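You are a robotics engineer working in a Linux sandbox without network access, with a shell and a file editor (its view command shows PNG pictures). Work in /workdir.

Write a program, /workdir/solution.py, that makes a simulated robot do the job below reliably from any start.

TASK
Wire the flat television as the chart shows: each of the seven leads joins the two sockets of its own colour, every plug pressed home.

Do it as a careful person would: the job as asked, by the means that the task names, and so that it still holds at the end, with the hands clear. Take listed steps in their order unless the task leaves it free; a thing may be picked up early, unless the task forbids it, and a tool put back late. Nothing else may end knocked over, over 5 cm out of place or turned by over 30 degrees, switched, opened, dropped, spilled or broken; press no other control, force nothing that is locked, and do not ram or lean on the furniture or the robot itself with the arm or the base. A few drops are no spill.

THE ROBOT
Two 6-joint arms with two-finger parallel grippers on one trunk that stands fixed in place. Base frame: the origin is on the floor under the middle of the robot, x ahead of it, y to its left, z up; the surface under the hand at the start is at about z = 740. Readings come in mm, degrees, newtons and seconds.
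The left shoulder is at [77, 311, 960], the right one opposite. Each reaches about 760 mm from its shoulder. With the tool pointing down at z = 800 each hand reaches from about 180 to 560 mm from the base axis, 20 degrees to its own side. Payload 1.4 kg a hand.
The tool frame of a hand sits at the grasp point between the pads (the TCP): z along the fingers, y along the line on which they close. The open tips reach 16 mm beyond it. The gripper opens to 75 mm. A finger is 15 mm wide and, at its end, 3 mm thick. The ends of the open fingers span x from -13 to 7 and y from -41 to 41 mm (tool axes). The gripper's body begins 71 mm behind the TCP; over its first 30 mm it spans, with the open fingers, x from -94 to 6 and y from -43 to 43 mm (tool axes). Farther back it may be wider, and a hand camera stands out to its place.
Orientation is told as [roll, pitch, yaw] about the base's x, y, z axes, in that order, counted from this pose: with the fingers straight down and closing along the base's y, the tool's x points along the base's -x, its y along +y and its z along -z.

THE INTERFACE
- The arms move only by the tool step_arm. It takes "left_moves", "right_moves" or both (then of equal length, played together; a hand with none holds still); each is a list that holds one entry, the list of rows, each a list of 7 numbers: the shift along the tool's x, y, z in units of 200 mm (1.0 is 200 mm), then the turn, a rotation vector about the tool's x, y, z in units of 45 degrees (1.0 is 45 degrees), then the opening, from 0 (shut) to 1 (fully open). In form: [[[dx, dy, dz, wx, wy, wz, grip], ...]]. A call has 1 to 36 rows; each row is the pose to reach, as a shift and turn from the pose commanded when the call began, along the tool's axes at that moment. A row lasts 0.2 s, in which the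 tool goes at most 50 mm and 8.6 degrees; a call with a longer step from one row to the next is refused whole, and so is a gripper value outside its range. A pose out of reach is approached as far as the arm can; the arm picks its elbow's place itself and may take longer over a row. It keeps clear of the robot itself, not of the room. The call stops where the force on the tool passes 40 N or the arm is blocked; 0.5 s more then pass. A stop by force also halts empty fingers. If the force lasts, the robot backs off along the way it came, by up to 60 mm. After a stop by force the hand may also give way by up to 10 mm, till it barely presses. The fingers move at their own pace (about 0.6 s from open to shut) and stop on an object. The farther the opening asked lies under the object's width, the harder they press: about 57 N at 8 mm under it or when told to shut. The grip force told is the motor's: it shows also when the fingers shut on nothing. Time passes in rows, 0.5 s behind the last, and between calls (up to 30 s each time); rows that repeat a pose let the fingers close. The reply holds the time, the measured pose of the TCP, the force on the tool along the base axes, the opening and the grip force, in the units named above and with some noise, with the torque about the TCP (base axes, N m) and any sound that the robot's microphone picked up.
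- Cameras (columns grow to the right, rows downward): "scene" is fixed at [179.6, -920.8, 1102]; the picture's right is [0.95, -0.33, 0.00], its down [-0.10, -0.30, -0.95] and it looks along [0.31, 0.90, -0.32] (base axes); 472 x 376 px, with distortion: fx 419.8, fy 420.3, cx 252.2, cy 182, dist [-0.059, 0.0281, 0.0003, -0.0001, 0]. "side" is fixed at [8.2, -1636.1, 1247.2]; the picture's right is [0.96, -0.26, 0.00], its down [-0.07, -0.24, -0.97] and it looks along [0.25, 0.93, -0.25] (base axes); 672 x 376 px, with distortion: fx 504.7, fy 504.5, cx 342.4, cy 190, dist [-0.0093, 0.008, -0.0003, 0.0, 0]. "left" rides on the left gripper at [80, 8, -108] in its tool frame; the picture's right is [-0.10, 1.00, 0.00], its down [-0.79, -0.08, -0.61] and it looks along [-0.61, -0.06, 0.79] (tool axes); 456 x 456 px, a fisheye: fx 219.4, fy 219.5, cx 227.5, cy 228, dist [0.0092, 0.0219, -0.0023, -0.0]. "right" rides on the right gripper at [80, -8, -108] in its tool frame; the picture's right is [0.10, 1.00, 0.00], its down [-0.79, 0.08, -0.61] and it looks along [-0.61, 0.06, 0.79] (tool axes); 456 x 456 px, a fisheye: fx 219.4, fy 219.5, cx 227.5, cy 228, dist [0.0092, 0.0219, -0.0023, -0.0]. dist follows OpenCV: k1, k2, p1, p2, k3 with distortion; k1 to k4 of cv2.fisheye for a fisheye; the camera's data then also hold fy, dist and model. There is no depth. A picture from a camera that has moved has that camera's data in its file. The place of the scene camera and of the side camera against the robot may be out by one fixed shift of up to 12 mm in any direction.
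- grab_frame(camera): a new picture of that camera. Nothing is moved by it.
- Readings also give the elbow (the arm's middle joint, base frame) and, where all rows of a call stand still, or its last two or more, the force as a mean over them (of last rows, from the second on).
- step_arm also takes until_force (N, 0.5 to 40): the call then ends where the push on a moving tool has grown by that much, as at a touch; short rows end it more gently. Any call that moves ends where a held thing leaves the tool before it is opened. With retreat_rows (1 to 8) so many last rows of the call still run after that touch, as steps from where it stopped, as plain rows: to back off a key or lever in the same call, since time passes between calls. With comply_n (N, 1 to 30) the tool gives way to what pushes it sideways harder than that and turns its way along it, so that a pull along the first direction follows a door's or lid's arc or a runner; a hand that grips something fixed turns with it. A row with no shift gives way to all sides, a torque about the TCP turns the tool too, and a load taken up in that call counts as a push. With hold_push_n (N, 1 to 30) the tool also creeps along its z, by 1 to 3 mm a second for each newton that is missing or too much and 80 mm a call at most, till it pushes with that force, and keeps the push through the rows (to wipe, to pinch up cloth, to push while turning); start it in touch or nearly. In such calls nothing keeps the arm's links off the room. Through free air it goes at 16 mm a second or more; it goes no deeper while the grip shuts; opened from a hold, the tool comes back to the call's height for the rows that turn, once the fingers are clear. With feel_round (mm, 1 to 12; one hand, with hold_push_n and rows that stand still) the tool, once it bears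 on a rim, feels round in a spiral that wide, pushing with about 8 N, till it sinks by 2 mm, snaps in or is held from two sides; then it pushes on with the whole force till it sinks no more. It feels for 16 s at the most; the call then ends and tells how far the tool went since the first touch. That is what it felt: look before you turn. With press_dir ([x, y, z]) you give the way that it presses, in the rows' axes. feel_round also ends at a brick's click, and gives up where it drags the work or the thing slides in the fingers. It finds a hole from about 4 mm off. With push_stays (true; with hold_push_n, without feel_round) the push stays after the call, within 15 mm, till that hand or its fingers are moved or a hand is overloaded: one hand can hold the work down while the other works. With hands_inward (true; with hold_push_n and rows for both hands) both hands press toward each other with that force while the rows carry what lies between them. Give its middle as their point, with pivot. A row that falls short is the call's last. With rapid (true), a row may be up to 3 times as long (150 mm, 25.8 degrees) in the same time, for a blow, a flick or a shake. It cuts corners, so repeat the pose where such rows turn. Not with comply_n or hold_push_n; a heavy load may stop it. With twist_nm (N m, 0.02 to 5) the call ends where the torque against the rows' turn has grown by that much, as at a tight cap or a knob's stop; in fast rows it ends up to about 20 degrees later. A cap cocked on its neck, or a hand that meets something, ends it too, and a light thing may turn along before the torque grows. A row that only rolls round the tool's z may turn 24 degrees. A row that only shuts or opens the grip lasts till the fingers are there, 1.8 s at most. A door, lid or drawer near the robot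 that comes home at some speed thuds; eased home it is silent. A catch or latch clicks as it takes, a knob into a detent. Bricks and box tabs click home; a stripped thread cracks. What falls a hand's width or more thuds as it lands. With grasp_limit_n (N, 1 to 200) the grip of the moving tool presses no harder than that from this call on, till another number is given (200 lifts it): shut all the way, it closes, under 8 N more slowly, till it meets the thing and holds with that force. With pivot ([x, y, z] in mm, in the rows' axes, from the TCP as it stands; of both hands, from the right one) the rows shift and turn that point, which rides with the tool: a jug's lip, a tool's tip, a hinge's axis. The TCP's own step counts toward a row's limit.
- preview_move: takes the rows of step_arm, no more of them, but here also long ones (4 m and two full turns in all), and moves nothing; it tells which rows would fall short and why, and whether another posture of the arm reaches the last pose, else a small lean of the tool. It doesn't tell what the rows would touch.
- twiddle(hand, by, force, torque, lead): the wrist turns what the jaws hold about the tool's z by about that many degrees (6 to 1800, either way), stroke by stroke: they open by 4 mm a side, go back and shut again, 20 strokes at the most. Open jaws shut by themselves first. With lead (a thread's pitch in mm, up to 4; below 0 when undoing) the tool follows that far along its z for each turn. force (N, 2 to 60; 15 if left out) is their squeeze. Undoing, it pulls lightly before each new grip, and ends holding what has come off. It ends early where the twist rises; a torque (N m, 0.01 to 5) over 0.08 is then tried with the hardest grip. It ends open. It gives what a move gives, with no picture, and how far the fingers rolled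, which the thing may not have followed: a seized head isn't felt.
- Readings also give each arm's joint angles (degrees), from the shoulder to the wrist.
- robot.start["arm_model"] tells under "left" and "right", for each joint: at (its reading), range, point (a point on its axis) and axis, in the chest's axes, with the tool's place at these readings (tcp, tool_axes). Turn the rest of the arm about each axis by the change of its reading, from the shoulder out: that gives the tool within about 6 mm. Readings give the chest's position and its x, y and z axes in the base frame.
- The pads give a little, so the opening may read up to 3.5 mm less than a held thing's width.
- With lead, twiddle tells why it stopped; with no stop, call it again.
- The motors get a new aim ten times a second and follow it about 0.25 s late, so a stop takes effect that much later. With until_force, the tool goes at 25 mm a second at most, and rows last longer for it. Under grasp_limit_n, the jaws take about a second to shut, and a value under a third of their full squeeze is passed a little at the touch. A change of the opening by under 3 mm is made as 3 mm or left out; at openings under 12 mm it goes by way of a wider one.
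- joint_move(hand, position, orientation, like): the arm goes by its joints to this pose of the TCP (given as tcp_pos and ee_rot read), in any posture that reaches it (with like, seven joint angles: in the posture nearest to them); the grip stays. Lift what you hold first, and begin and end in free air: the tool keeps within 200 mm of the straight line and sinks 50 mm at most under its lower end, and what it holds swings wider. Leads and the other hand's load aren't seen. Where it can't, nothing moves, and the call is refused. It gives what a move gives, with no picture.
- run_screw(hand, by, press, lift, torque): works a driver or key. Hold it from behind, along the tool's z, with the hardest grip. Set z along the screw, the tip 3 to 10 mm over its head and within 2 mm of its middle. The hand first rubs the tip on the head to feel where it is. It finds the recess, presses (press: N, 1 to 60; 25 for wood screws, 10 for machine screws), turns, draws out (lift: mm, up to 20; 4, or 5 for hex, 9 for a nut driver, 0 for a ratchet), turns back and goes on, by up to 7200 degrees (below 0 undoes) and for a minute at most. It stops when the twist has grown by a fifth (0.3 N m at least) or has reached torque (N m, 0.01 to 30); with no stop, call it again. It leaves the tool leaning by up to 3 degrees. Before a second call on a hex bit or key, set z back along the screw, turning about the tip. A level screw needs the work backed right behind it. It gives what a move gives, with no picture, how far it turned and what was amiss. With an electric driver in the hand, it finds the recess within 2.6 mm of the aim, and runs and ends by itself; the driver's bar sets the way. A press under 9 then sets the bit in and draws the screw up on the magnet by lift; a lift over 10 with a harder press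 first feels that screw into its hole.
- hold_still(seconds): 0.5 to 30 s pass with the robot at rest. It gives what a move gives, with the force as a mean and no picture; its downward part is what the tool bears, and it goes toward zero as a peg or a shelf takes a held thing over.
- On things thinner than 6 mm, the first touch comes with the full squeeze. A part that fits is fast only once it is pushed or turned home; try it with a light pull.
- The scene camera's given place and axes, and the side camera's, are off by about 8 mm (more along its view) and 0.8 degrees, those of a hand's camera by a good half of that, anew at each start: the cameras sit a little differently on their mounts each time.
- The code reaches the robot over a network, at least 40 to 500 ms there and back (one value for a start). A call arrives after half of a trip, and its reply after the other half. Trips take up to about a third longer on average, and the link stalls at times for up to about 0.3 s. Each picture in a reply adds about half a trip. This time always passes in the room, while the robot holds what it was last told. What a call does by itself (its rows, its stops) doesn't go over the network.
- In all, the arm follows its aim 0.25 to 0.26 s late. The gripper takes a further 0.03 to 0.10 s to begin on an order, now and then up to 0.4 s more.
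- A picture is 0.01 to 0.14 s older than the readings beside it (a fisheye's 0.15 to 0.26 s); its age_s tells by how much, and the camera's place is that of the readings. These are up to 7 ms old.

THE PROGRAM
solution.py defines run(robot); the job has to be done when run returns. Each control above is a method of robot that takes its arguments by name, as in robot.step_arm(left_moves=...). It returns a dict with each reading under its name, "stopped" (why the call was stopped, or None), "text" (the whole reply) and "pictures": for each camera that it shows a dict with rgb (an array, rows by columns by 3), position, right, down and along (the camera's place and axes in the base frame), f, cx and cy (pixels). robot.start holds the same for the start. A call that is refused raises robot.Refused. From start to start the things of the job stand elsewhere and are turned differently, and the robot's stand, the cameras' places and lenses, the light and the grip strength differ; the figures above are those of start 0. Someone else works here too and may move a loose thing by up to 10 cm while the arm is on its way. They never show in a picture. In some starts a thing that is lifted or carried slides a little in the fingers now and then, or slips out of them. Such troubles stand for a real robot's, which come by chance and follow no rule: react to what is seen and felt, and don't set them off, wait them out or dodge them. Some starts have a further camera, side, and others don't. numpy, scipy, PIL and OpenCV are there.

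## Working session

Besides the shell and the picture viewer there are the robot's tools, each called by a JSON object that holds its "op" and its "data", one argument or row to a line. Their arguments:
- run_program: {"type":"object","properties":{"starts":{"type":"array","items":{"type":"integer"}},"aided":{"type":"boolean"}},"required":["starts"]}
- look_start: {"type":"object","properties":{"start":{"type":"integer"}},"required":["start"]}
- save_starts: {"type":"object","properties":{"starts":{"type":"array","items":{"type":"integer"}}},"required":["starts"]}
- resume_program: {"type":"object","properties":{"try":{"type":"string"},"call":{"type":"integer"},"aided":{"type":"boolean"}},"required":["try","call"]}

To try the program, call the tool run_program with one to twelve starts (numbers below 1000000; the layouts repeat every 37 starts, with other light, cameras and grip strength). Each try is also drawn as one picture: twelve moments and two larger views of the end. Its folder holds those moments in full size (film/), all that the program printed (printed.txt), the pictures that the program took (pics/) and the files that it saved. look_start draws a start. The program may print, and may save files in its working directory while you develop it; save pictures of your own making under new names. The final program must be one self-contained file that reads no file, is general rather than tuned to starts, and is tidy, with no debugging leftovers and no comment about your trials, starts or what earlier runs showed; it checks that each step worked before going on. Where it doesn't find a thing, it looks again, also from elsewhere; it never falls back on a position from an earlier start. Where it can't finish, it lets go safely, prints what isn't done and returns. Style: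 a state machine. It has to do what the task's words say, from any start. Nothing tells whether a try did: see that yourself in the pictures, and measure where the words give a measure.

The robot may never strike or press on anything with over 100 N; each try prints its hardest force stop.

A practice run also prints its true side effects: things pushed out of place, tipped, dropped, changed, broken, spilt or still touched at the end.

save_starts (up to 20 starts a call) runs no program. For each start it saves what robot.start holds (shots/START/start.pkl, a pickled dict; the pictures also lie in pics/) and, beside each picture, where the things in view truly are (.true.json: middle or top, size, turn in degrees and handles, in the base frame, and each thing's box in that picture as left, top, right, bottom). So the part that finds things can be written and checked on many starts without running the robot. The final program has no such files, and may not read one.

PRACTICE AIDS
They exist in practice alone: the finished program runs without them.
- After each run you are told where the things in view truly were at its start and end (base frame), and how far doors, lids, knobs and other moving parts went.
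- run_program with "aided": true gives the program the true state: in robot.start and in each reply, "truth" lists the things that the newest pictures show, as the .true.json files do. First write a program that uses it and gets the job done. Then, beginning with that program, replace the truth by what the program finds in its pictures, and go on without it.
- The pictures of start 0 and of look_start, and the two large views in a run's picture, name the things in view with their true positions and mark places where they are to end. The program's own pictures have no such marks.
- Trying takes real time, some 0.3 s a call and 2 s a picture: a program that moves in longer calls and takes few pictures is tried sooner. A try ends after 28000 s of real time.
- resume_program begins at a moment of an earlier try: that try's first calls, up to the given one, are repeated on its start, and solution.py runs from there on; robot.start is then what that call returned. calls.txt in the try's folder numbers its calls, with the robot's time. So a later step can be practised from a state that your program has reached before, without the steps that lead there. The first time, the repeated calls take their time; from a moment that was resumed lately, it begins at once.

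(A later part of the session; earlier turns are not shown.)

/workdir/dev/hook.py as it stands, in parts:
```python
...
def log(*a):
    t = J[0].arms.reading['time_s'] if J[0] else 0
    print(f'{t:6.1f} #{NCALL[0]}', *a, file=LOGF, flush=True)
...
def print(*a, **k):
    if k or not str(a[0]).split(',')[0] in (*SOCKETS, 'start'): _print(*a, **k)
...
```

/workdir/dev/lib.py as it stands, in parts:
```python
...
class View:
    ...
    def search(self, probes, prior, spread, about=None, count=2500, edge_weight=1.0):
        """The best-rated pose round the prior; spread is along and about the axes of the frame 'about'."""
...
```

```bash
cd /workdir && cat src/b_see.py
```

```text
# ---------------------------------------------------------------- pictures

HUES = {"red": 2, "orange": 23, "brown": 23, "yellow": 47, "green": 135, "blue": 221}
HUE_WIDTH = {"red": 7, "orange": 7, "brown": 8, "yellow": 8, "green": 24, "blue": 14}
CUES = (*HUES, "white", "dark", "none")
TABLE_TINT = np.array([0.93, 1.0, 0.975])

# The outline of a finger as its camera sees it: x, distance from the pad's face, z.
FINGER = np.array([(-40.6, 1.85, -23.7), (-20.6, 0.4, -1.7), (-6.6, 0.2, 14.3), (5.9, -0.1, 14.3), (5.9, 2.7, 14.3),
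                   (5.9, 5.2, 1.3), (5.9, 6.5, -7.7), (5.9, 11.3, -21.7), (5.9, 17.9, -36.7), (6, 27, -58)])
RANDOM = np.random.default_rng(0)


def sample(image, uv, channel=None):
    """Bilinear values of an image (rows, columns, channels) at pixel places."""
    u = np.clip(uv[..., 0], 0, image.shape[1] - 1.001)
    v = np.clip(uv[..., 1], 0, image.shape[0] - 1.001)
    i, j = v.astype(int), u.astype(int)
    a, b = v - i, u - j
    if channel is None:
        a, b, channel = a[..., None], b[..., None], slice(None)
    return ((image[i, j, channel] * (1 - b) + image[i, j + 1, channel] * b) * (1 - a)
            + (image[i + 1, j, channel] * (1 - b) + image[i + 1, j + 1, channel] * b) * a)


def ramp(x, low, high):
    return np.clip((x - low) / (high - low), 0, 1)


def colour_cues(rgb):
    """For each cue, how well each pixel of a white-balanced image has that colour (0 to 1)."""
    hue, saturation, value = cv2.split(cv2.cvtColor(rgb.astype(np.float32), cv2.COLOR_RGB2HSV))
    strength = saturation * value / (value + 0.08)
    maps = []
    for name, centre in HUES.items():
        off = ((hue - centre + 180) % 360 - 180) / (HUE_WIDTH[name] + 1.0 / (strength + 0.05))
        maps.append(np.exp(-0.5 * off ** 2) * ramp(strength, *((0.12, 0.32) if name == "brown" else (0.14, 0.45))))
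    maps += [ramp(strength, 0.3, 0.12) * ramp(value, 0.3, 1.5), ramp(value, 0.8, 0.2), np.zeros_like(value)]
    return np.dstack(maps)


class View:
    """A hand camera's picture, with the tool's pose and the camera's place on the tool."""

    def __init__(self, picture, tool, mount, gap, balance):
        self.rgb = cv2.GaussianBlur(picture["rgb"].astype(np.float32) / balance.astype(np.float32), (0, 0), 0.6)
        self.focal = np.array([picture["f"], picture["fy"]])
        self.centre = np.array([picture["cx"], picture["cy"]])
        self.lens = np.r_[np.asarray(picture["dist"])[::-1], 1]
        self.tool, self.gap, self.pose = tool, gap, tool @ mount
        self.eye = place(self.pose)

    def project(self, points):
        local = (points - self.eye) @ self.pose[:3, :3]
        radius = norm(local[..., :2])
        angle = np.minimum(np.arctan2(radius, local[..., 2]), 1.6)
        scale = angle * np.polyval(self.lens, angle ** 2) / np.maximum(radius, 1e-9)
        return local[..., :2] * scale[..., None] * self.focal + self.centre

    def ray(self, uv):
        flat = (np.asarray(uv, float) - self.centre) / self.focal
        angle = norm(flat)
        for _ in range(6):
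            angle = norm(flat) / np.polyval(self.lens, angle ** 2)
        local = np.concatenate([unit(flat) * np.sin(angle)[..., None], np.cos(angle)[..., None]], -1)
        return local @ self.pose[:3, :3].T

    @cached_property
    def cues(self):
        return colour_cues(self.rgb)

    @cached_property
    def free(self):
        """The pixels that the hand itself does not cover."""
        mask = np.zeros(self.rgb.shape[:2], np.uint8)
        cv2.circle(mask, tuple(int(c) for c in self.centre), min(mask.shape) // 2 - 5, 1, -1)
        body = [(7, y, -56) for y in range(-64, 65, 8)] + [(7, 64, -150), (7, -64, -150)]
        for outline in (*(finger_outline(self.gap, side, root=True) for side in (1, -1)), np.array(body, float)):
            cv2.fillPoly(mask, [np.round(self.project(put(self.tool, outline)) * 16).astype(np.int32)], 0, shift=4)
        return mask.astype(np.float32)[..., None]

    def sees(self, uv):
        return sample(self.free, uv, 0) > 0.5

    def find_edges(self, uv, normal, cue, reach):
        """Along each normal, the offset to the likeliest edge and the trust in it."""
        steps = np.arange(-reach - 1, reach + 1.01, 0.5)
        line = uv[:, None] + steps[:, None] * normal[:, None]
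        along = normal[:, None, ::-1] * [0.7, -0.7]
        profile = (sample(self.rgb, line + along) + sample(self.rgb, line - along)) / 2
        slope = norm(profile[:, 2:] - profile[:, :-2])
        left, mid, right = slope[:, :-2], slope[:, 1:-1], slope[:, 2:]
        offset = steps[2:-2] + 0.25 * np.clip((right - left) / np.maximum(2 * mid - left - right, 1e-6), -1, 1)
        contrast = mid / (norm(profile[:, 2:-2]) + 0.4)
        trust = ((mid >= left) & (mid > right)) * contrast ** 2 / (contrast ** 2 + 0.04 ** 2)
        inner, outer = (sample(self.cues, line[:, 2:-2] + d * normal[:, None], cue[:, None]) for d in (-1.6, 1.6))
        trust *= np.where(cue[:, None] == CUES.index("none"), 0.5, np.clip(0.25 + 1.5 * (inner - outer), 0.02, 1))
        best = np.argmax(trust * np.sqrt(contrast) * np.exp(-(offset / reach) ** 2), 1)
        rows = np.arange(len(uv))
        return offset[rows, best], trust[rows, best]

    def fit(self, outline, pose, prior, spread, reaches=(5, 3, 2, 2, 1.5)):
        """Move a model till its edges lie on the picture's; returns its pose and the share of edges found.

        outline(view, pose) gives edge points, tangents and outward directions in the model's frame, and
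        their cues.  spread tells how far the pose may lie from the prior, along and about the model's axes.
        """
        stiffness = 1 / np.square(spread)
        found = 0.0
        for reach in reaches:
            points, tangent, outward, cue = outline(self, pose)
            if len(points) < 8:
                return pose, 0.0
            uv = self.project(put(pose, points))
            grad = np.stack([self.project(put(pose, points + 0.1 * axis)) - uv for axis in np.eye(3)], -1) / 0.1
            normal = unit((grad @ tangent[..., None])[..., 0])[:, ::-1] * [1, -1]
            normal *= np.sign(np.einsum("ni,nij,nj->n", normal, grad, outward) + 1e-9)[:, None]
            push = np.einsum("ni,nij->nj", normal, grad)
            slope = np.hstack([push, np.radians(np.cross(points, push))])
            offset, trust = self.find_edges(uv, normal, cue, reach)
            away, step = untwist(inv(prior) @ pose), np.zeros(6)
            for _ in range(4):
                weight = 1.5 * trust / (1 + ((offset - slope @ step) / (0.3 * reach)) ** 2) ** 2
                step = np.linalg.solve(slope.T * weight @ slope + np.diag(stiffness),
                                       slope.T * weight @ offset - stiffness * away)
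            pose = pose @ twist(step)
            found = float(np.mean((np.abs(offset - slope @ step) < 0.8) & (trust > 0.12)))
        return pose, found

    def rate(self, probes, poses, edge_weight=1.0):
        """How well a model fits at each pose: its colour inside, none outside, and contrast at its edges."""
        inner, outer, cue, filling, filling_cue = probes
        uv = self.project(put(poses, np.vstack([inner, outer, filling])))
        limit = np.array(self.rgb.shape[1::-1]) - 1
        u, v = np.moveaxis(np.clip(uv + 0.5, 0, limit).astype(int), -1, 0)
        free = self.free[v, u, 0]
        colour = self.cues[v, u, np.r_[cue, cue, filling_cue]] * free
        n = len(inner)
        both = free[:, :n] * free[:, n:2 * n] if len(filling) else 1
        score = ((colour[:, :n] - colour[:, n:2 * n]) * both).mean(1)
        if len(filling):
            score += 0.5 * colour[:, 2 * n:].mean(1)
        if edge_weight:
            a, b = self.rgb[v[:, :n], u[:, :n]], self.rgb[v[:, n:2 * n], u[:, n:2 * n]]
            contrast = norm(a - b) / (norm(a + b) / 2 + 0.4)
            score += edge_weight * (both * contrast / (contrast + 0.1)).mean(1)
        return score

    def search(self, probes, prior, spread, about=None, count=2500, edge_weight=1.0):
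        """The best-rated pose round the prior; spread is along and about the axes of the frame 'about'."""
        about = prior if about is None else about
        x = RANDOM.normal(size=(count, 6))
        for width in (0.35, 0.22, 0.14, 0.08, 0.04, 0.0):
            x = np.clip(x, -3.2, 3.2)
            poses = about @ twist(x * spread) @ inv(about) @ prior
            score = self.rate(probes, poses, edge_weight) - 0.004 * np.square(x).sum(1)
            order = np.argsort(-score)
            elite = x[order[:max(4, int(120 * width))]]
            x = np.vstack([elite, elite[RANDOM.integers(len(elite), size=count // 3)]
                           + RANDOM.normal(size=(count // 3, 6)) * width * RANDOM.uniform(0.3, 1.2, (count // 3, 1))])
        return poses[order[0]], float(score[order[0]])


def finger_outline(gap, side, root=False):
    corners = np.vstack([FINGER, [(-60, 3, -58)]]) if root else FINGER[:-1]
    return (corners + [0, gap / 2, 0]) * [1, side, 1]


def along_line(corners, step):
    """Evenly spread points of a polyline, and its direction at each."""
    points, tangents = [], []
    for a, b in zip(corners[:-1], corners[1:]):
        count = max(1, round(norm(b - a) / step))
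        points += [a + (b - a) * (i + 0.5) / count for i in range(count)]
        tangents += [unit(b - a)] * count
    return np.array(points), np.array(tangents)


def calibrate_mount(view, nominal):
    """The camera's true place on the tool, from where its own open fingers show."""
    parts = []
    for side in (1, -1):
        corners = put(inv(nominal), finger_outline(view.gap, side))
        for stretch, step in ((corners[:3], 2.5), (corners[2:6], 1.0), (corners[5:], 2.0)):
            points, tangent = along_line(stretch, step)
            parts.append((points, tangent, side * unit(np.cross(tangent, points))))
    points, tangent, outward = (np.vstack(part) for part in zip(*parts))
    cue = np.full(len(points), CUES.index("dark"))
    spread = np.array([3, 3, 5, 0.4, 0.4, 0.4])
    pose, _ = view.search((points - 1.5 * outward, points + 1.5 * outward, cue, points[:0], cue[:0]), view.pose, spread)
    pose, found = view.fit(lambda *_: (points, tangent, outward, cue), pose, view.pose, 2 * spread, (4, 3, 2, 2, 1.5))
    return nominal @ inv(pose) @ view.pose, found


class Boxes:
    """A rigid model of boxes, each (middle, size, cue); one without height is a flat patch."""

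    def __init__(self, boxes, step):
        self.middle, size = (np.array([box[i] for box in boxes], float) for i in (0, 1))
        self.half = size / 2
        self.cue = np.array([CUES.index(box[2]) for box in boxes])
        rows = []
        for index, (middle, half) in enumerate(zip(self.middle, self.half)):
            for axis in range(3):
                tangent, first, second = np.roll(np.eye(3), -axis, 0)
                count = int(np.ceil((2 * half[axis] - 2) / max(step, half[axis] / 10)))
                for a, b in ((1, 1), (1, -1), (-1, 1), (-1, -1)):
                    normals = a * first, b * second
                    if half[2] == 0 and min(normals[0][2], normals[1][2]) < 0:
                        continue
                    for t in (np.arange(max(count, 0)) + 0.5) / max(count, 1) * 2 - 1:
                        point = middle + half * (normals[0] + normals[1]) + tangent * t * (half[axis] - 1)
                        rows.append((*point, *tangent, *normals[0], *normals[1], index))
        rows = np.array(rows)
        self.points, self.tangent, self.first, self.second = (rows[:, i:i + 3] for i in (0, 3, 6, 9))
        self.owner = rows[:, 12].astype(int)

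    def hidden(self, points, eye):
        """Whether a box lies between each point and the eye, both in the model's frame."""
        way = unit(eye - points)
        way = np.where(np.abs(way) < 1e-6, 1e-6, way)[:, None]
        a, b = ((self.middle + s * (self.half - 0.1) - points[:, None]) / way for s in (-1, 1))
        near, far = np.minimum(a, b).max(-1), np.maximum(a, b).min(-1)
        return ((far > np.maximum(near, 0.5)) & (self.half[:, 2] > 0)).any(1)

    def outline(self, view, pose, masked=True):
        """The edge points that the view shows, with tangents, outward directions and cues."""
        eye = put(inv(pose), [view.eye])[0]
        way = unit(eye - self.points)
        a, b = ((way * normal).sum(1) for normal in (self.first, self.second))
        flat = self.half[self.owner, 2] == 0
        rim = flat | (a * b < 0)
        outward = self.first + self.second
        outward[flat, 2] = 0
        across = unit(np.cross(self.tangent, way))
        outward = across * np.sign((across * outward).sum(1) + 1e-9)[:, None]
        keep = (flat | (np.maximum(a, b) > 0)) & (rim | (np.minimum(a, b) > 0.2))
        keep &= np.abs((way * self.tangent).sum(1)) < 0.97
        keep[keep] = ~self.hidden(self.points[keep], eye)
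        if masked:
            keep &= view.sees(view.project(put(pose, self.points - outward)))
        cue = np.where(rim, self.cue[self.owner], CUES.index("none"))
        return self.points[keep], self.tangent[keep], outward[keep], cue[keep]

    def probes(self, view, pose, depth, most=160, masked=False):
        """Points just inside and outside the outline, and on the boxes' faces, for View.rate."""
        points, _, outward, cue = self.outline(view, pose, masked)
        every = max(1, len(points) // most)
        points, outward, cue = points[::every], outward[::every], cue[::every]
        coloured = cue < CUES.index("dark")
        owner = np.argmin(np.abs(np.abs(points[:, None] - self.middle) - self.half).sum(-1)
                          + 1e3 * (cue[:, None] != self.cue), 1)
        filling = (points + self.middle[owner])[coloured] / 2
        return points - depth * outward, points + depth * outward, cue, filling[::2], cue[coloured][::2]


# ---------------------------------------------------------------- the television and its plugs

# The television's frame lies in the plane of the sockets' tops; each slot is long along its y.
SOCKETS = {"yellow": ((-89.3, -177.6), (29.0, -154.6)), "green": ((-89.1, -21.4), (-31.1, -124.5)),
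           "white": ((-89.0, 45.9), (-31.0, -47.4)), "blue": ((54.2, -94.6), (113.6, -4.5)),
           "red": ((24.2, -44.5), (24.4, 75.9)), "orange": ((69.7, 156.2), (115.7, 60.7)),
           "brown": ((-12.6, 151.2), (-88.8, 179.3))}
SOCKET_TOP = 779.5
BOARDS = [((13, -100, -13), (127, 152, 0), "green"), ((29, 115, -13), (135, 123, 0), "yellow"),
          ((116, -64, -13), (32, 148, 0), "green"), ((-88.5, -160, -13), (29, 70, 0), "green")]
HOUSINGS = [((*xy, -5.8), (18.7, 18.8, 11.6), colour) for colour, pair in SOCKETS.items() for xy in pair]
SLOTS = [((*xy, 0), (6.6, 12.6, 0), "dark") for pair in SOCKETS.values() for xy in pair]
TV_COARSE, TV_FINE = Boxes(BOARDS, 8), Boxes(HOUSINGS, 4)
TV_WHOLE = Boxes(BOARDS + HOUSINGS, 6)
TV_SHARP = Boxes(HOUSINGS + SLOTS, 3)


def tv_guess(x, y, yaw):
    return shift(x, y, SOCKET_TOP) @ turn(Z, yaw)


def find_tv(view, guess, slack):
    """The television's pose from a view high above it, and the share of its edges found."""
    spread = np.array([slack, slack, 6, 2, 2, 3 + slack / 8])
    pose, _ = view.search(TV_COARSE.probes(view, guess, 12), guess, spread, edge_weight=0)
    return track_tv(view, pose, 6, 2.0)


def track_tv(view, prior, slack, tilt):
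    """The television's pose near a prior that may be off by a shift and by a turn about the camera."""
    spread = np.array([slack] * 3 + [tilt] * 3)
    pose, _ = view.search(TV_WHOLE.probes(view, prior, 4, 220, masked=True), prior, spread, view.pose, 1500, 0.3)
    pose, _ = view.search(TV_FINE.probes(view, pose, 2, 220, masked=True), pose, spread / 3, view.pose, 900, 0.5)
    return view.fit(TV_SHARP.outline, pose, pose, [10, 10, 10, 3, 3, 3], (3, 3, 2, 2, 1.5))


# A plug's frame lies in the middle of its body: z points to the tongue, x across its 13 mm, y across its 16 mm.
PLUG_TIP, PLUG_BACK, SEAT_HEIGHT = 17.0, 10.0, 10.0
PLUG_BOXES = (((0, 0, 13.5), (6.1, 12.1, 7.1)), ((0, 0, 0), (12.9, 16, 20)))
PLUG_RODS = ((2.85, -10, -14.4), (1.6, -14.4, -24))
PLUGS = {colour: Boxes([(*PLUG_BOXES[0], "none"), (*PLUG_BOXES[1], colour)], 1.8) for colour in SOCKETS}
OPPONENT = unit(np.array([(1, 1, 1), (1, -1, 0), (1, 1, -2.0)]))


def plug_faces(eye):
    """The corners of the eight faces that a plug turns to an eye: tongue, body, then boot and cable."""
    faces, square, across = [], np.array([(1, 1), (1, -1), (-1, -1), (-1, 1)]), unit(np.cross(Z, eye))
    for middle, size in PLUG_BOXES:
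        for axis, side in enumerate(np.where(eye > middle, 1, -1)):
            faces.append(middle + np.roll(np.c_[np.full(4, side), square * [1, side]], axis, 1) * size / 2)
    for radius, near, far in PLUG_RODS:
        faces.append(np.outer([near, far, far, near], Z) + np.outer(square[:, 0] * radius, across))
    return np.vstack(faces)


class PlugPatch:
    """The part of a picture round a plug, to be matched by a drawing of that plug."""

    def __init__(self, view, colour, pose):
        uv = view.project(put(pose, [(x, y, z) for x in (-9, 9) for y in (-9, 9) for z in (-21, 18)]))
        limit = np.array(view.rgb.shape[1::-1])
        self.corner = np.clip(uv.min(0) - 9, 0, limit - 20).astype(int)
        end = np.clip(uv.max(0) + 9, self.corner + 20, np.minimum(limit, self.corner + 120)).astype(int)
        box = np.s_[self.corner[1]:end[1], self.corner[0]:end[0]]
        self.view, self.shape = view, view.rgb[box].shape[:2]
        self.image = view.rgb[box].reshape(-1, 3) @ OPPONENT.T
        self.free = cv2.erode(view.free[box], np.ones((3, 3))).ravel()
        self.cue = view.cues[box][..., CUES.index(colour)].ravel()
        self.pixels = np.indices(self.shape)[::-1].reshape(2, -1).astype(np.float32)
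        middle, front = view.project(put(pose, [0 * Z, PLUG_BACK * Z])) - self.corner
        along = np.clip((self.pixels.T - middle) @ unit(front - middle) / (norm(front - middle) + 3), -1.2, 1.2)
        self.shading = np.c_[along, along ** 2 - 0.3]

    def blur(self, flat, width=1.05):
        image = np.ascontiguousarray(flat.reshape(*self.shape, -1), np.float32)
        return cv2.GaussianBlur(image, (0, 0), width).reshape(len(flat), -1)

    def draw(self, poses):
        """For each pose and face, the share of each pixel that the face covers."""
        eye = put(inv(poses[0]), [self.view.eye])[0]
        corners = self.view.project(put(poses, plug_faces(eye))).reshape(-1, 8, 4, 2) - self.corner
        normal = (unit(np.roll(corners, -1, -2) - corners)[..., ::-1] * [-1, 1]).astype(np.float32)
        inside = np.clip(normal @ self.pixels - (normal * corners).sum(-1, keepdims=True).astype(np.float32), -0.5, 0.5)
        cover, rest = np.maximum(inside[:, :, :2] + inside[:, :, 2:], 0).prod(2), 1
        for part in np.argsort([10 - eye[2], 0, eye[2] + 10]):
            cover[:, 3 * part:3 * part + 3] *= rest
            rest = rest - cover[:, 3 * part:3 * part + 3].sum(1, keepdims=True)
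        return cover

    def improve(self, pose, prior, spread):
        """One step towards the pose whose drawing matches best; returns it and the mismatch before the step."""
        nudge = np.array([0.2, 0.2, 0.2, 1, 1, 1])
        covers = self.draw(pose @ twist(np.vstack([np.zeros(6), np.diag(nudge)])))
        faces = self.blur(covers[0].T)
        through = 1 - faces.sum(1, keepdims=True)

        # What lies behind the plug is guessed from the pixels round it, and trusted as far as these are alike.
        sums = ramp(through, 0.96, 1) * np.c_[self.image, self.image ** 2, np.ones(len(faces))]
        sums = self.blur(sums, 2) + 0.01 * self.blur(sums, 6) + 1e-4 * sums.mean(0) + 1e-9
        behind, squares = np.split(sums[:, :6] / sums[:, 6:], 2, 1)
        base = np.average(self.image, 0, faces[:, 3:6].sum(1) ** 4 * self.free * (0.05 + self.cue) + 1e-6)
        noise = np.square((0.03 + 0.05 * norm(base)) * np.array([1, 0.6, 0.6]))
        variance = noise + 3 * through ** 2 * np.maximum(squares - behind ** 2, 0)

        # Each face has one shade of the body's colour, or of grey; the light may fade along the plug.
        wanted, weight = self.image - through * behind, self.free[:, None] / variance
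        shades = tints = np.array([base[0] * X] * 3 + [base] * 5) + 1e-3 * X
        ridge, light = np.array([0.5, 10, 10]) / noise, np.ones((len(faces), 1))
        for _ in range(3):
            lit = faces * light
            weighted = lit.T * weight.T[:, None]
            normal = weighted @ lit + ridge[:, None, None] * np.eye(8)
            usual = np.c_[tints[:, 0], tints[:, 1:] * np.maximum(shades[:, :1] / tints[:, :1], 0.1)]
            shades = np.linalg.solve(normal, weighted @ wanted.T[..., None] + (ridge * usual).T[..., None])[..., 0].T
            plain = faces @ shades
            trust = weight * plain * (1 - through) ** 8
            fade = np.linalg.solve(self.shading.T * (trust * plain).sum(1) @ self.shading + 2000 * np.eye(2),
                                   self.shading.T @ (trust * (wanted - plain)).sum(1))
            light = 1 + self.shading @ fade[:, None]
            residual = wanted - light * plain
            misfit = (residual ** 2 / variance).sum(1) / 4
            weight = (self.free / (1 + misfit))[:, None] / variance

        change = (covers[1:] - covers[0]) / nudge[:, None, None].astype(np.float32)
        slope = self.blur((np.c_[shades, np.ones(8)].T.astype(np.float32) @ change).T).reshape(-1, 4, 6)
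        slope = np.swapaxes(slope[:, :3] * light[..., None] - slope[:, 3:] * behind[..., None], 0, 1)
        slope = slope - lit @ np.linalg.solve(normal, weighted @ slope)
        pull = np.swapaxes(slope * weight.T[..., None], 1, 2) / 2
        away, stiffness = untwist(inv(prior) @ pose), 1 / np.square(spread)
        step = np.linalg.solve((pull @ slope).sum(0) + np.diag(stiffness),
                               1.5 * (pull @ residual.T[..., None]).sum(0)[:, 0] - stiffness * away)
        mismatch = (self.free @ (np.log1p(misfit) + np.log(variance / noise).sum(1) / 8)
                    + (ridge * np.square(shades - usual)).sum() / 4 + 2 * np.square(away) @ stiffness)
        return pose @ twist(step), mismatch


def find_plug(view, colour, prior, spread):
    """A plug's pose near a prior (spread: along and about the plug's axes), and the share of its edges found."""
    model, spread, pose = PLUGS[colour], np.array(spread, float), prior
    if spread[:3].max() > 3:
        pose, _ = view.search(model.probes(view, pose, 2.5), pose, spread * [1, 1, 1, 0.5, 0.5, 0], edge_weight=0.4)
    patch, guesses = PlugPatch(view, colour, pose), [pose]
    depths = (-8, 0, 8, 16) if spread[:3].max() > 8 else (-4, 0, 4)
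    for roll in np.arange(-90, 90, 18.0):
        for depth in depths if abs(roll) < 2.5 * spread[5] else ():
            start = shift(depth * unit(place(pose) - view.eye)) @ pose @ turn(Z, roll)
            guess, _ = view.fit(model.outline, start, prior @ turn(Z, roll), np.minimum(spread, 12), (4, 3, 2, 1.5))
            if all(norm(untwist(inv(other) @ guess) / np.repeat([1.5, 5], 3)) > 1 for other in guesses):
                guesses.append(guess)
    for keep, steps in ((4, 1), (2, 3), (1, 3), (1, 4)):
        ranked = []
        for guess in guesses:
            for _ in range(steps):
                guess, mismatch = patch.improve(guess, prior, spread)
            ranked.append((mismatch, guess))
        guesses = [guess for _, guess in sorted(ranked, key=lambda entry: entry[0])[:keep]]
    return guesses[0], view.fit(model.outline, guesses[0], guesses[0], np.full(6, 0.05), (1.5,))[1]


def fit_offsets(sightings, tv):
    """Each arm's joint offsets and the television's pose, from (hand, joints, television in the tool's frame)."""
    def residuals(x):
        errors = [untwist(inv(tv_guess(*x[:3]) @ inv(seen)) @ forward(hand, q + x[3:].reshape(2, 6)[HANDS.index(hand)]))
                  for hand, q, seen in sightings]
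        return np.r_[(errors / np.repeat([1.5, 0.4], 3)).ravel(), x[3:] / np.tile([2, 0.8, 0.8, 2.5, 2, 2], 2)]

    x = least_squares(residuals, np.r_[place(tv)[:2], heading(tv[:3, 0]), np.zeros(12)], loss="soft_l1").x
    return dict(zip(HANDS, x[3:].reshape(2, 6))), tv_guess(*x[:3])


# ---------------------------------------------------------------- leads lying about

LEAD_LENGTH = {"brown": 221, "orange": 242, "blue": 243, "white": 245, "green": 243, "red": 256, "yellow": 256}
TRACE_STEP = 7.0


def level(angle):
    """Level unit vectors with these headings."""
    angle = np.radians(angle)
    return np.stack([np.cos(angle), np.sin(angle), np.zeros_like(angle)], -1)


def colour_at(view, colour, points):
    uv = view.project(points)
    return sample(view.cues, uv, CUES.index(colour)) * view.sees(uv)


def plug_likeness(view, colour, points):
    """How much a plug of this colour seems to lie at each point."""
    ring = level(np.arange(0, 360, 30.0))
    core, edge, around = (points[..., None, :] + radius * ring for radius in (4, 11, 24))
    likeness = np.sort(colour_at(view, colour, core), -1)[..., 2:].mean(-1)
    likeness -= np.sort(colour_at(view, colour, around), -1)[..., 9]
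    if colour in ("orange", "brown"):
        chroma = np.ptp(sample(view.rgb, view.project(np.concatenate([core, edge], -2))), axis=-1).max(-1)
        chroma /= np.median(sample(view.rgb, view.project(around))[..., 1], -1) + 0.05
        likeness *= ramp(chroma, *((0.5, 0.7) if colour == "orange" else (0.7, 0.5)))
    return ramp(likeness, 0, 0.2 if colour == "white" else 0.6)


def cable_likeness(view, colour, points, across):
    """How much a cable of this colour seems to run through each point."""
    if colour == "brown":
        # So thin, brown shows little hue; but no other cable is both warmer and less red than the ground.
        uv = view.project(points + np.multiply.outer([0, 6, -6], across))
        on, *beside = np.log(sample(view.rgb, uv) + 0.05)
        red, green, blue = np.moveaxis(on - beside, -1, 0)
        ridge = np.minimum((red - blue) / 0.1, (0.25 * (red - blue) - red) / 0.1) * ramp(red - green - 1.2 * (green - blue), 0.2, 0.05)
        return np.tanh(np.maximum(ridge, 0)).mean(0) ** 2 * view.sees(uv[0])
    offsets = (0, 5, -5, 11, -11) if colour == "white" else (0, 5, -5)
    on, *beside = colour_at(view, colour, points + np.multiply.outer(offsets, across))
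    return np.tanh(np.maximum(on - np.sort(beside, 0)[len(beside) // 2], 0) / (0.1 if colour == "white" else 0.3))


def flat_ground(points):
    return points * [1, 1, 0] + TABLE_Z * Z


def trace_cable(view, colour, plug, whole, ground):
    """The likeliest course of a cable that leaves this plug, whole or a stretch, and its score (0 to 1)."""
    angle = np.arange(0, 360, 4.0)
    paths, score = np.tile(plug - 5 * Z, (len(angle), 1, 1)), np.zeros(len(angle))
    steps = round((LEAD_LENGTH[colour] - 5 if whole else 90) / TRACE_STEP)
    for step in range(steps):
        bends = np.array([-16, -7, 0, 7, 16]) if step > 1 else np.zeros(1)
        angle, score = (angle[:, None] + bends).ravel(), (score[:, None] - (bends / 35) ** 2).ravel()
        paths = np.repeat(paths, len(bends), 0)
        head = ground(paths[:, -1] + TRACE_STEP * level(angle)) + 4 * Z
        paths = np.concatenate([paths, head[:, None]], 1)
        if 1 < step < steps - 2:
            score += cable_likeness(view, colour, head, level(angle + 90))
            order = np.argsort(-score)
            _, first = np.unique(np.round(np.c_[head[:, :2] / 1.2, angle / 8])[order], axis=0, return_index=True)
            keep = order[np.sort(first)[:250]]
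            paths, angle, score = paths[keep], angle[keep], score[keep]
    score = score / (steps - 4)
    if whole:
        ends = paths[:, -1, None] + 5 * Z + level(angle)[:, None] * [[-7], [0], [7]]
        score *= 0.7 + 0.3 * plug_likeness(view, colour, ends).max(1)
    return paths[np.argmax(score)], score.max()


def find_lead(view, colour, allowed, ground=flat_ground, whole=True):
    """A lying lead's course from a plug on, and its score.

    allowed(points) tells where it may lie, and ground(points) sets points down on what lies under them.
    """
    grid = np.stack(np.meshgrid(np.arange(130, 800, 3.0), np.arange(-700, 740, 3.0), 0, indexing="ij"), -1)
    grid = ground(grid[:, :, 0]) + 9 * Z
    smooth = ndimage.uniform_filter(colour_at(view, colour, grid), 3)
    spots = grid[(smooth > ndimage.uniform_filter(smooth, 13) + 0.06) & allowed(grid)]
    likeness = plug_likeness(view, colour, spots)
    best = None, 0.0
    for _ in range(5):
        if likeness.max(initial=0) < 0.3 or best[1] > 0.9:
            break
        near = norm(spots - spots[np.argmax(likeness)])
        plug = np.average(spots[near < 16], 0, likeness[near < 16] ** 3)
        path, score = trace_cable(view, colour, plug, whole, ground)
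        score *= (0.6 + 0.4 * likeness.max()) * (allowed(path).mean() if whole else 1)
        best = max(best, (path, score), key=lambda found: found[1])
        likeness = likeness * (near > 20)
    return best


def clutter(view, colour, points):
    """How much of other leads lies at each point of the table."""
    uv = view.project(points)
    cues = sample(view.cues, uv)
    others = [i for i, name in enumerate(HUES) if HUES[name] != HUES.get(colour)]
    white = cues[..., CUES.index("white")]
    white = ramp(white - np.median(white), 0.1, 0.25) * (colour != "white")
    return np.maximum(cues[..., others].max(-1) * (cues[..., CUES.index(colour)] < 0.5 + (colour == "white")), white) * view.sees(uv)
```

```bash
cd /workdir && cat > lg.sh <<'EOF'
#!/bin/bash
# lg.sh run_start from to
f=runs/${1/_/_start}/log.txt
python3 - "$f" ${2:-33} ${3:-99999} ${W:-170} <<'PY'
import sys,re
f,a,b,w=sys.argv[1],*map(int,sys.argv[2:])
for l in open(f):
    m=re.match(r'\s*[\d.]+ #(\d+) (.*)',l)
    if not m or not a<=int(m[1])<=b: continue
    s=m[2]
    s=re.sub(r"'stops so far[^']*'(, )?",'',s)
    if re.search(r'TEXT \w+ \[\]',s): continue
    s=re.sub(r' +',' ',s).replace('[ ','[').replace(' ]',']').replace(' in tool','').replace('; the commanded pose is now the measured one','')
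    print(('#'+m[1]+' '+s.strip())[:w])
PY
EOF
chmod +x lg.sh; python sm.py 024; grep -h "blocked" runs/024_start*/log.txt | grep TEXT | sed 's/.*TEXT//' | cut -c1-260 | sed -E 's/[0-9]+/N/g' | sort | uniq -c | sort -rn | head -20
```

```text
0: [None] SV#0 [orange] F#32 HO#42 TH#57 S#75!FORCE S#86----!BLOCK TH#141 S#159+!BLOCK TS#171 S#192!BLOCK S#195!BLOCK(pop) U#199!noout U#211!noout U#223!noout [white] F#235!pinch F#253!pinch F#265!pinch F#277!pinch F#289!pinch F#301!pinch F#313!pinch F#325
1: [None] SV#0 [green] F#32 TH#43 S#56-+p+p-+p+p--!noin S#176--+p---+p-!noin HO#285!close HO#306!close LAY#327
3: [None] SV#0 [green] F#32 HO#43 TH#68 S#88+P TS#100!close TS#115!close TS#130 S#150+p+p+p-P [red] F#208 TH#219 S#232+P TS#244!close TS#259!meet TS#285!close TS#302 S#327
4: [None] SV#0 [orange] F#32 HO#42!close HO#57!close HO#72!close HO#87!close LAY#102 F#106!pinch F#126!gone F#151!gone F#177!nolead [white] F#199 HO#210!noplug HO#219!noplug HO#223!noplug HO#227!noplug LAY#231 F#235 HO#246!noplug HO#250!noplug HO#254!noplug HO#260!noplug LAY#268 [yellow] F#272!pinch F#284!pinch F#296!pinch F#308!pinch F#320!FORCE F#330
5: [None] SV#0 [white] F#32 TH#43!noplug HO#49!noplug HO#57!noplug HO#65!noplug LAY#73 F#77 HO#88!noplug HO#96!noplug HO#109!noplug LAY#117 [yellow] F#121 HO#131 TH#153 S#171+!FORCE TS#184!close TS#199 S#214!BLOCK S#217(pop)!FORCE U#221!noout U#233!tv U#237!noout U#249!tv [orange] F#253 HO#264 TH#289 S#307+P TS#323
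7: [None] SV#0 [yellow] F#32 HO#43 HO#65(thud)!DROP F#86 HO#106 TH#121!noplug TH#125!noplug HO#131!noplug HO#137!noplug LAY#146 F#150 HO#161 TH#181!gives TH#199 S#214--+!BLOCK TS#254 S#273!BLOCK S#276!BLOCK [white] F#280 HO#291!noplug HO#302!noplug HO#308!noplug HO#317!noplug LAY#326 F#330
8: [None] SV#0 [blue] F#32 HO#43 TH#73 S#96!BLOCK S#105!BLOCK TH#120 S#133!BLOCK TS#147 S#167!BLOCK S#182!shift U#187!BLOCK U#199!BLOCK U#211!BLOCK [yellow] F#223 TH#234 S#253+!BLOCK TS#273 S#295----
10: [None] SV#0 [blue] F#32 TH#43 S#61!BLOCK TS#71!gives TS#94!close TS#111!meet U#139!BLOCK U#151!BLOCK U#163!BLOCK U#175!BLOCK [yellow] F#187 TH#198 S#218+p+p+p!shift S#272!shift HO#276!reach HO#297 HO#317
11: [None] SV#0 [white] F#32 TH#43!noplug TH#47!noplug TH#55!noplug HO#61!noplug LAY#67 F#71 HO#82!noplug HO#88!noplug HO#99!noplug HO#103!noplug LAY#109 [red] F#113 TH#124 S#137+!BLOCK TS#152 S#179!FORCE S#182!FORCE(pop) U#186!noout U#198!noout U#210!noout U#222!noout U#234!noout [brown] F#246!gone F#271!pinch F#303
12: [None] SV#0 [green] F#32 TH#43 S#56+P TS#68!close TS#88!noplug TS#99!noplug TS#115!noplug U#133!BLOCK U#146!BLOCK U#159(pop)!BLOCK U#172!noout [blue] F#184 HO#199(thud)!close HO#219!close HO#239!close HO#259!close LAY#279 F#283 HO#294!close HO#309!close HO#329
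13: [None] SV#0 [green] F#32 TH#43 S#56+!FORCE TS#66!noplug TS#82!close U#105!BLOCK U#117!BLOCK U#130(pop) HO#143!gives HO#176!gives HO#194 S#214!BLOCK S#215!BLOCK TH#218!gives TH#241!close LAY#266 [blue] F#270 HO#281 TH#306 S#324
14: [None] SV#0 [white] F#32!pinch F#54!pinch F#66!pinch F#80!pinch F#92!pinch F#104!FORCE F#116!FORCE F#128!gone [red] F#135 TH#146 S#161+P TS#173 S#190!BLOCK S#193!shift U#200(pop) HO#214!meet HO#226!noplug HO#230!noplug HO#234!noplug LAY#238 F#242!nolead F#264!nolead [brown] F#286 HO#297 TH#312 S#330
{'F': 61, 'F!FORCE': 3, 'F!gone': 4, 'F!nolead': 3, 'F!pinch': 18, 'HO': 59, 'HO!DROP': 1, 'HO!close': 12, 'HO!gives': 2, 'HO!meet': 1, 'HO!noplug': 28, 'HO!reach': 1, 'LAY': 13, 'S': 40, 'S!BLOCK': 18, 'S!FORCE': 6, 'S!noin': 2, 'S!shift': 4, 'SV': 12, 'TH': 28, 'TH!close': 1, 'TH!gives': 2, 'TH!noplug': 6, 'TS': 25, 'TS!close': 8, 'TS!gives': 1, 'TS!meet': 2, 'TS!noplug': 4, 'U': 27, 'U!BLOCK': 12, 'U!noout': 11, 'U!tv': 2, 'enterFalse': 21, 'enterTrue': 23, 'pressFalse': 12, 'pressTrue': 6}
     10  step_arm ['stops so far: N', 'stopped in row N (left hand): the arm was blocked; the commanded pose is now the measured one']
      4  step_arm ['stops so far: N, the hardest at N N', 'stopped in row N (right hand): the arm was blocked (hand on the other arm); the commanded pose is now the measured one']
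      3  step_arm ['heard: snap', 'stops so far: N', 'stopped in row N (right hand): the arm was blocked; the commanded pose is now the measured one']
      2  step_arm ['stops so far: N, the hardest at N N', 'stopped in row N (right hand): the arm was blocked; the commanded pose is now the measured one']
      2  step_arm ['stops so far: N', 'stopped in row N (right hand): the arm was blocked; the commanded pose is now the measured one']
      2  step_arm ['stops so far: N', 'stopped in row N (left hand): the arm was blocked (hand on the other arm); the commanded pose is now the measured one']
      2  step_arm ['heard: snap', 'stops so far: N', 'stopped in row N (left hand): the arm was blocked; the commanded pose is now the measured one']
      1  step_arm ['stops so far: N, the hardest at N N', 'stopped in row N (left hand): the arm was blocked (hand on something outside); the commanded pose is now the measured one']
      1  step_arm ['left hand out of reach, approached as far as the arm can: row N (row N: the arm would meet the other arm; short by N.N mm and N.N degrees)', 'stops so far: N, the hardest at N N', 'stopped in row N (left hand): the arm was blocked (arm near the ot
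      1  step_arm ['left hand out of reach, approached as far as the arm can: row N (row N: the arm would meet the other arm; short by N.N mm and N.N degrees)', 'right hand out of reach, approached as far as the arm can: row N (row N: the arm would meet the other arm;
      1  step_arm ['heard: snap', 'stops so far: N, the hardest at N N', 'stopped in row N (left hand): the arm was blocked; the commanded pose is now the measured one']
      1  step_arm ['heard: pop', 'stops so far: N', 'stopped in row N (right hand): the arm was blocked; the commanded pose is now the measured one']
```

```bash
cd /workdir && W=150 ./lg.sh 024_12 40 112 | grep -v "opt\|push" | cut -c1-130
```

```text
#40 grip left 0 gap 2.0 z [503.3 411.3 754.1]
#43 plug l 0.80 [42.5 3.7 9.2] 87 79 d [3.7 1.7 0.4 -1.9 8.4 -10.7] err
#43 TAKE_HANGING green [('right', ('green', 0), 90, False), ('right', ('green', 1), 90, False)] {'left': (43, 102, 79)}
#46 plug r 0.88 [-3.2 22.8 100.8] 44 -67 d [-27.5 -10.5 18. 5.1 -9.3 23.] err
#48 plug r 0.79 [-0.7 -28.3 50.7] 47 -70 d [28.1 -5. -5.2 -0.7 7.3 -3.7] err
#50 plug r 0.91 [7.2 -1.3 44.9] 53 90 d [1.3 2.6 2.1 -1.1 1. -0.4] err
#52 plug r 0.93 [2.5 1.3 30.2] 52 -89 d [-0.2 -1.3 -0.3 -0.2 0. 1.1] err
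#54 plug r 0.98 [3.5 1.1 15.2] 51 -89 d [-0.3 0.1 -0.3 1.2 0.1 0.1] err
#55 grip right 0 gap 12.1 z [372.7 -8.1 880.2]
#56 plug r 0.94 [3.2 0.1 14.2] 51 90 d [0.1 -0.6 -0.8 0. -0.1 -0.3] err
#56 SEAT green [('right', ('green', 0), 90, False), ('right', ('green', 1), 90, False)] {'left': (43, 102, 79), 'right': (0, 51, 9
#58 plug r 0.64 [3.3 -0.6 14.2] 51 89 d [-0.6 0. 0. -0.1 3.9 -0.5] err
#58 tip [-4.5 5.8 42.2] h 40.0 rot [-6.4 12.3 1.6]
#60 plug r 0.70 [3.2 0.2 14.2] 51 89 d [0.2 -0. -0.1 -0. -0.3 -1.] err
#60 tip [-5.3 -3.2 8.1] h 5.3 rot [-16.5 15.1 2.4]
#63 plug r 0.92 [3.3 0.1 14.2] 51 -90 d [0.1 0. 0.1 -0. -0.4 0.1] err
#63 tip [-0.4 0.9 -3.1] h -3.1 rot [-1.2 -0.1 -0.7]
#63 ENTER ('right', ('green', 0), 90, False) [-3.2 -2.6 0.5] (14.0, 12.0) True
#64 TEXT step_arm ['heard: snap']
#66 plug r 0.67 [3.2 0.1 14.2] 51 -89 d [0.1 -0. -0.1 0. -0.5 1.1] err
#66 tip [-0.1 -0.1 -6.4] h -6.4 rot [-0.3 -0.1 -1.3]
#66 PRESS ('green', 0) 90 True True
#67 grip right 26 gap 26.2 z [360.1 43.5 799.8]
#68 TAKE_STUB green [('right', ('green', 0), 90, False), ('right', ('green', 1), 90, False)] {'left': (43, 102, 79)}
#71 plug l 0.68 [41.6 -5. 9.5] 96 -23 d [-4. 4.5 -1. -2.7 -5.2 77.2] err
#73 plug r 0.89 [6.3 6.6 70.6] 55 -9 d [-14.3 -5.8 4.9 0.7 0.1 6.2] err
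#76 plug l 0.74 [42. 3.9 16.8] 74 -43 d [-12.9 0.2 -0.9 3.2 -23. -19.9] err
#78 plug r 0.55 [-6.9 1.3 71.5] 51 -89 d [8.6 11.3 2.9 -3. 4.8 -1.3] err
#80 plug r 0.79 [-0.2 1.6 43.] 52 -73 d [3.1 -2.6 0.2 0.1 -0. 1.4] err
#82 plug r 0.96 [0.6 0.2 27.6] 52 -74 d [-0. -0.8 -0.9 0.6 -0.3 -0.1] err
#84 plug r 0.94 [1.6 -0. 13.4] 54 -74 d [-0.5 -1. -0.6 0.7 -0.2 -0.] err
#85 grip right 0 gap 14.3 z [313.5 -19.6 841.8]
#86 grip right 48.0 gap 48.4 z [313.3 -19.4 841.5]
#87 SETBACK the grip did not close well
#87 RECOVER green {'left': (43, 102, -43)}
#88 TAKE_STUB green [('right', ('green', 0), 90, False), ('right', ('green', 1), 90, False)] {'left': (43, 102, -43)}
#91 plug l 0.78 [37.8 12.4 25.7] 61 -50 d [-22.8 -5.5 -5.8 12.8 -35.3 -15.9] err
#93 plug r 0.88 [-4.7 3.2 73.3] 72 -82 d [6.5 14.7 -2.5 -2.4 -1.1 2.1] err
#96 plug l 0.20 [32.9 27.2 5.8] 117 7 d [-20.1 16.9 -7.5 -3. 24.1 56.8] err
#96 plug l 0.38 [28.6 26.8 13.2] 119 -67 d [-24.5 11.4 -12.4 -14.4 24. -17.7] err
#98 plug r 0.39 [-25.6 -42.3 82.6] 5 -51 d [-21.2 43.2 -3.5 -15.9 -5. -0.1] err
#98 plug r 0.37 [-42.2 -50. 113.6] -5 -42 d [-24.7 74.7 13.6 -8.4 17.6 -5.5] err
#98 SETBACK the plug is not where it should be
#98 RECOVER green {'left': (42, 102, -50)}
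#99 TAKE_STUB green [('right', ('green', 0), 90, False), ('right', ('green', 1), 90, True)] {'left': (42, 102, -50)}
#102 plug l 0.30 [37.6 21.1 6.8] 130 10 d [-15.6 10.9 -2.5 -7.9 35.5 60.1] err
#102 plug l 0.41 [25.1 27. 35.6] 118 -3 d [-39. -5.3 -16.9 -32.2 8.5 52.5] err
#104 plug r 0.58 [-3.7 5.9 75.7] -19 30 d [12.6 -12.1 15.6 2.2 27.9 68.7] err
#107 plug l 0.30 [39.3 19.8 7.] 131 3 d [-3.2 17.3 -2.7 2.2 34.4 9.] err
#107 plug l 0.82 [30.9 23.2 25.9] 57 -50 d [-21.3 21.1 -12.5 -11.5 -50.9 -67.9] err
#109 plug r 0.73 [3.5 6.5 69.] 27 8 d [-1.6 14.4 0.7 -2.4 -2.2 0.1] err
#112 plug l 0.43 [31.9 23.3 6.9] 118 3 d [-16.6 13.2 -6.3 0.6 26.3 52.7] err
```

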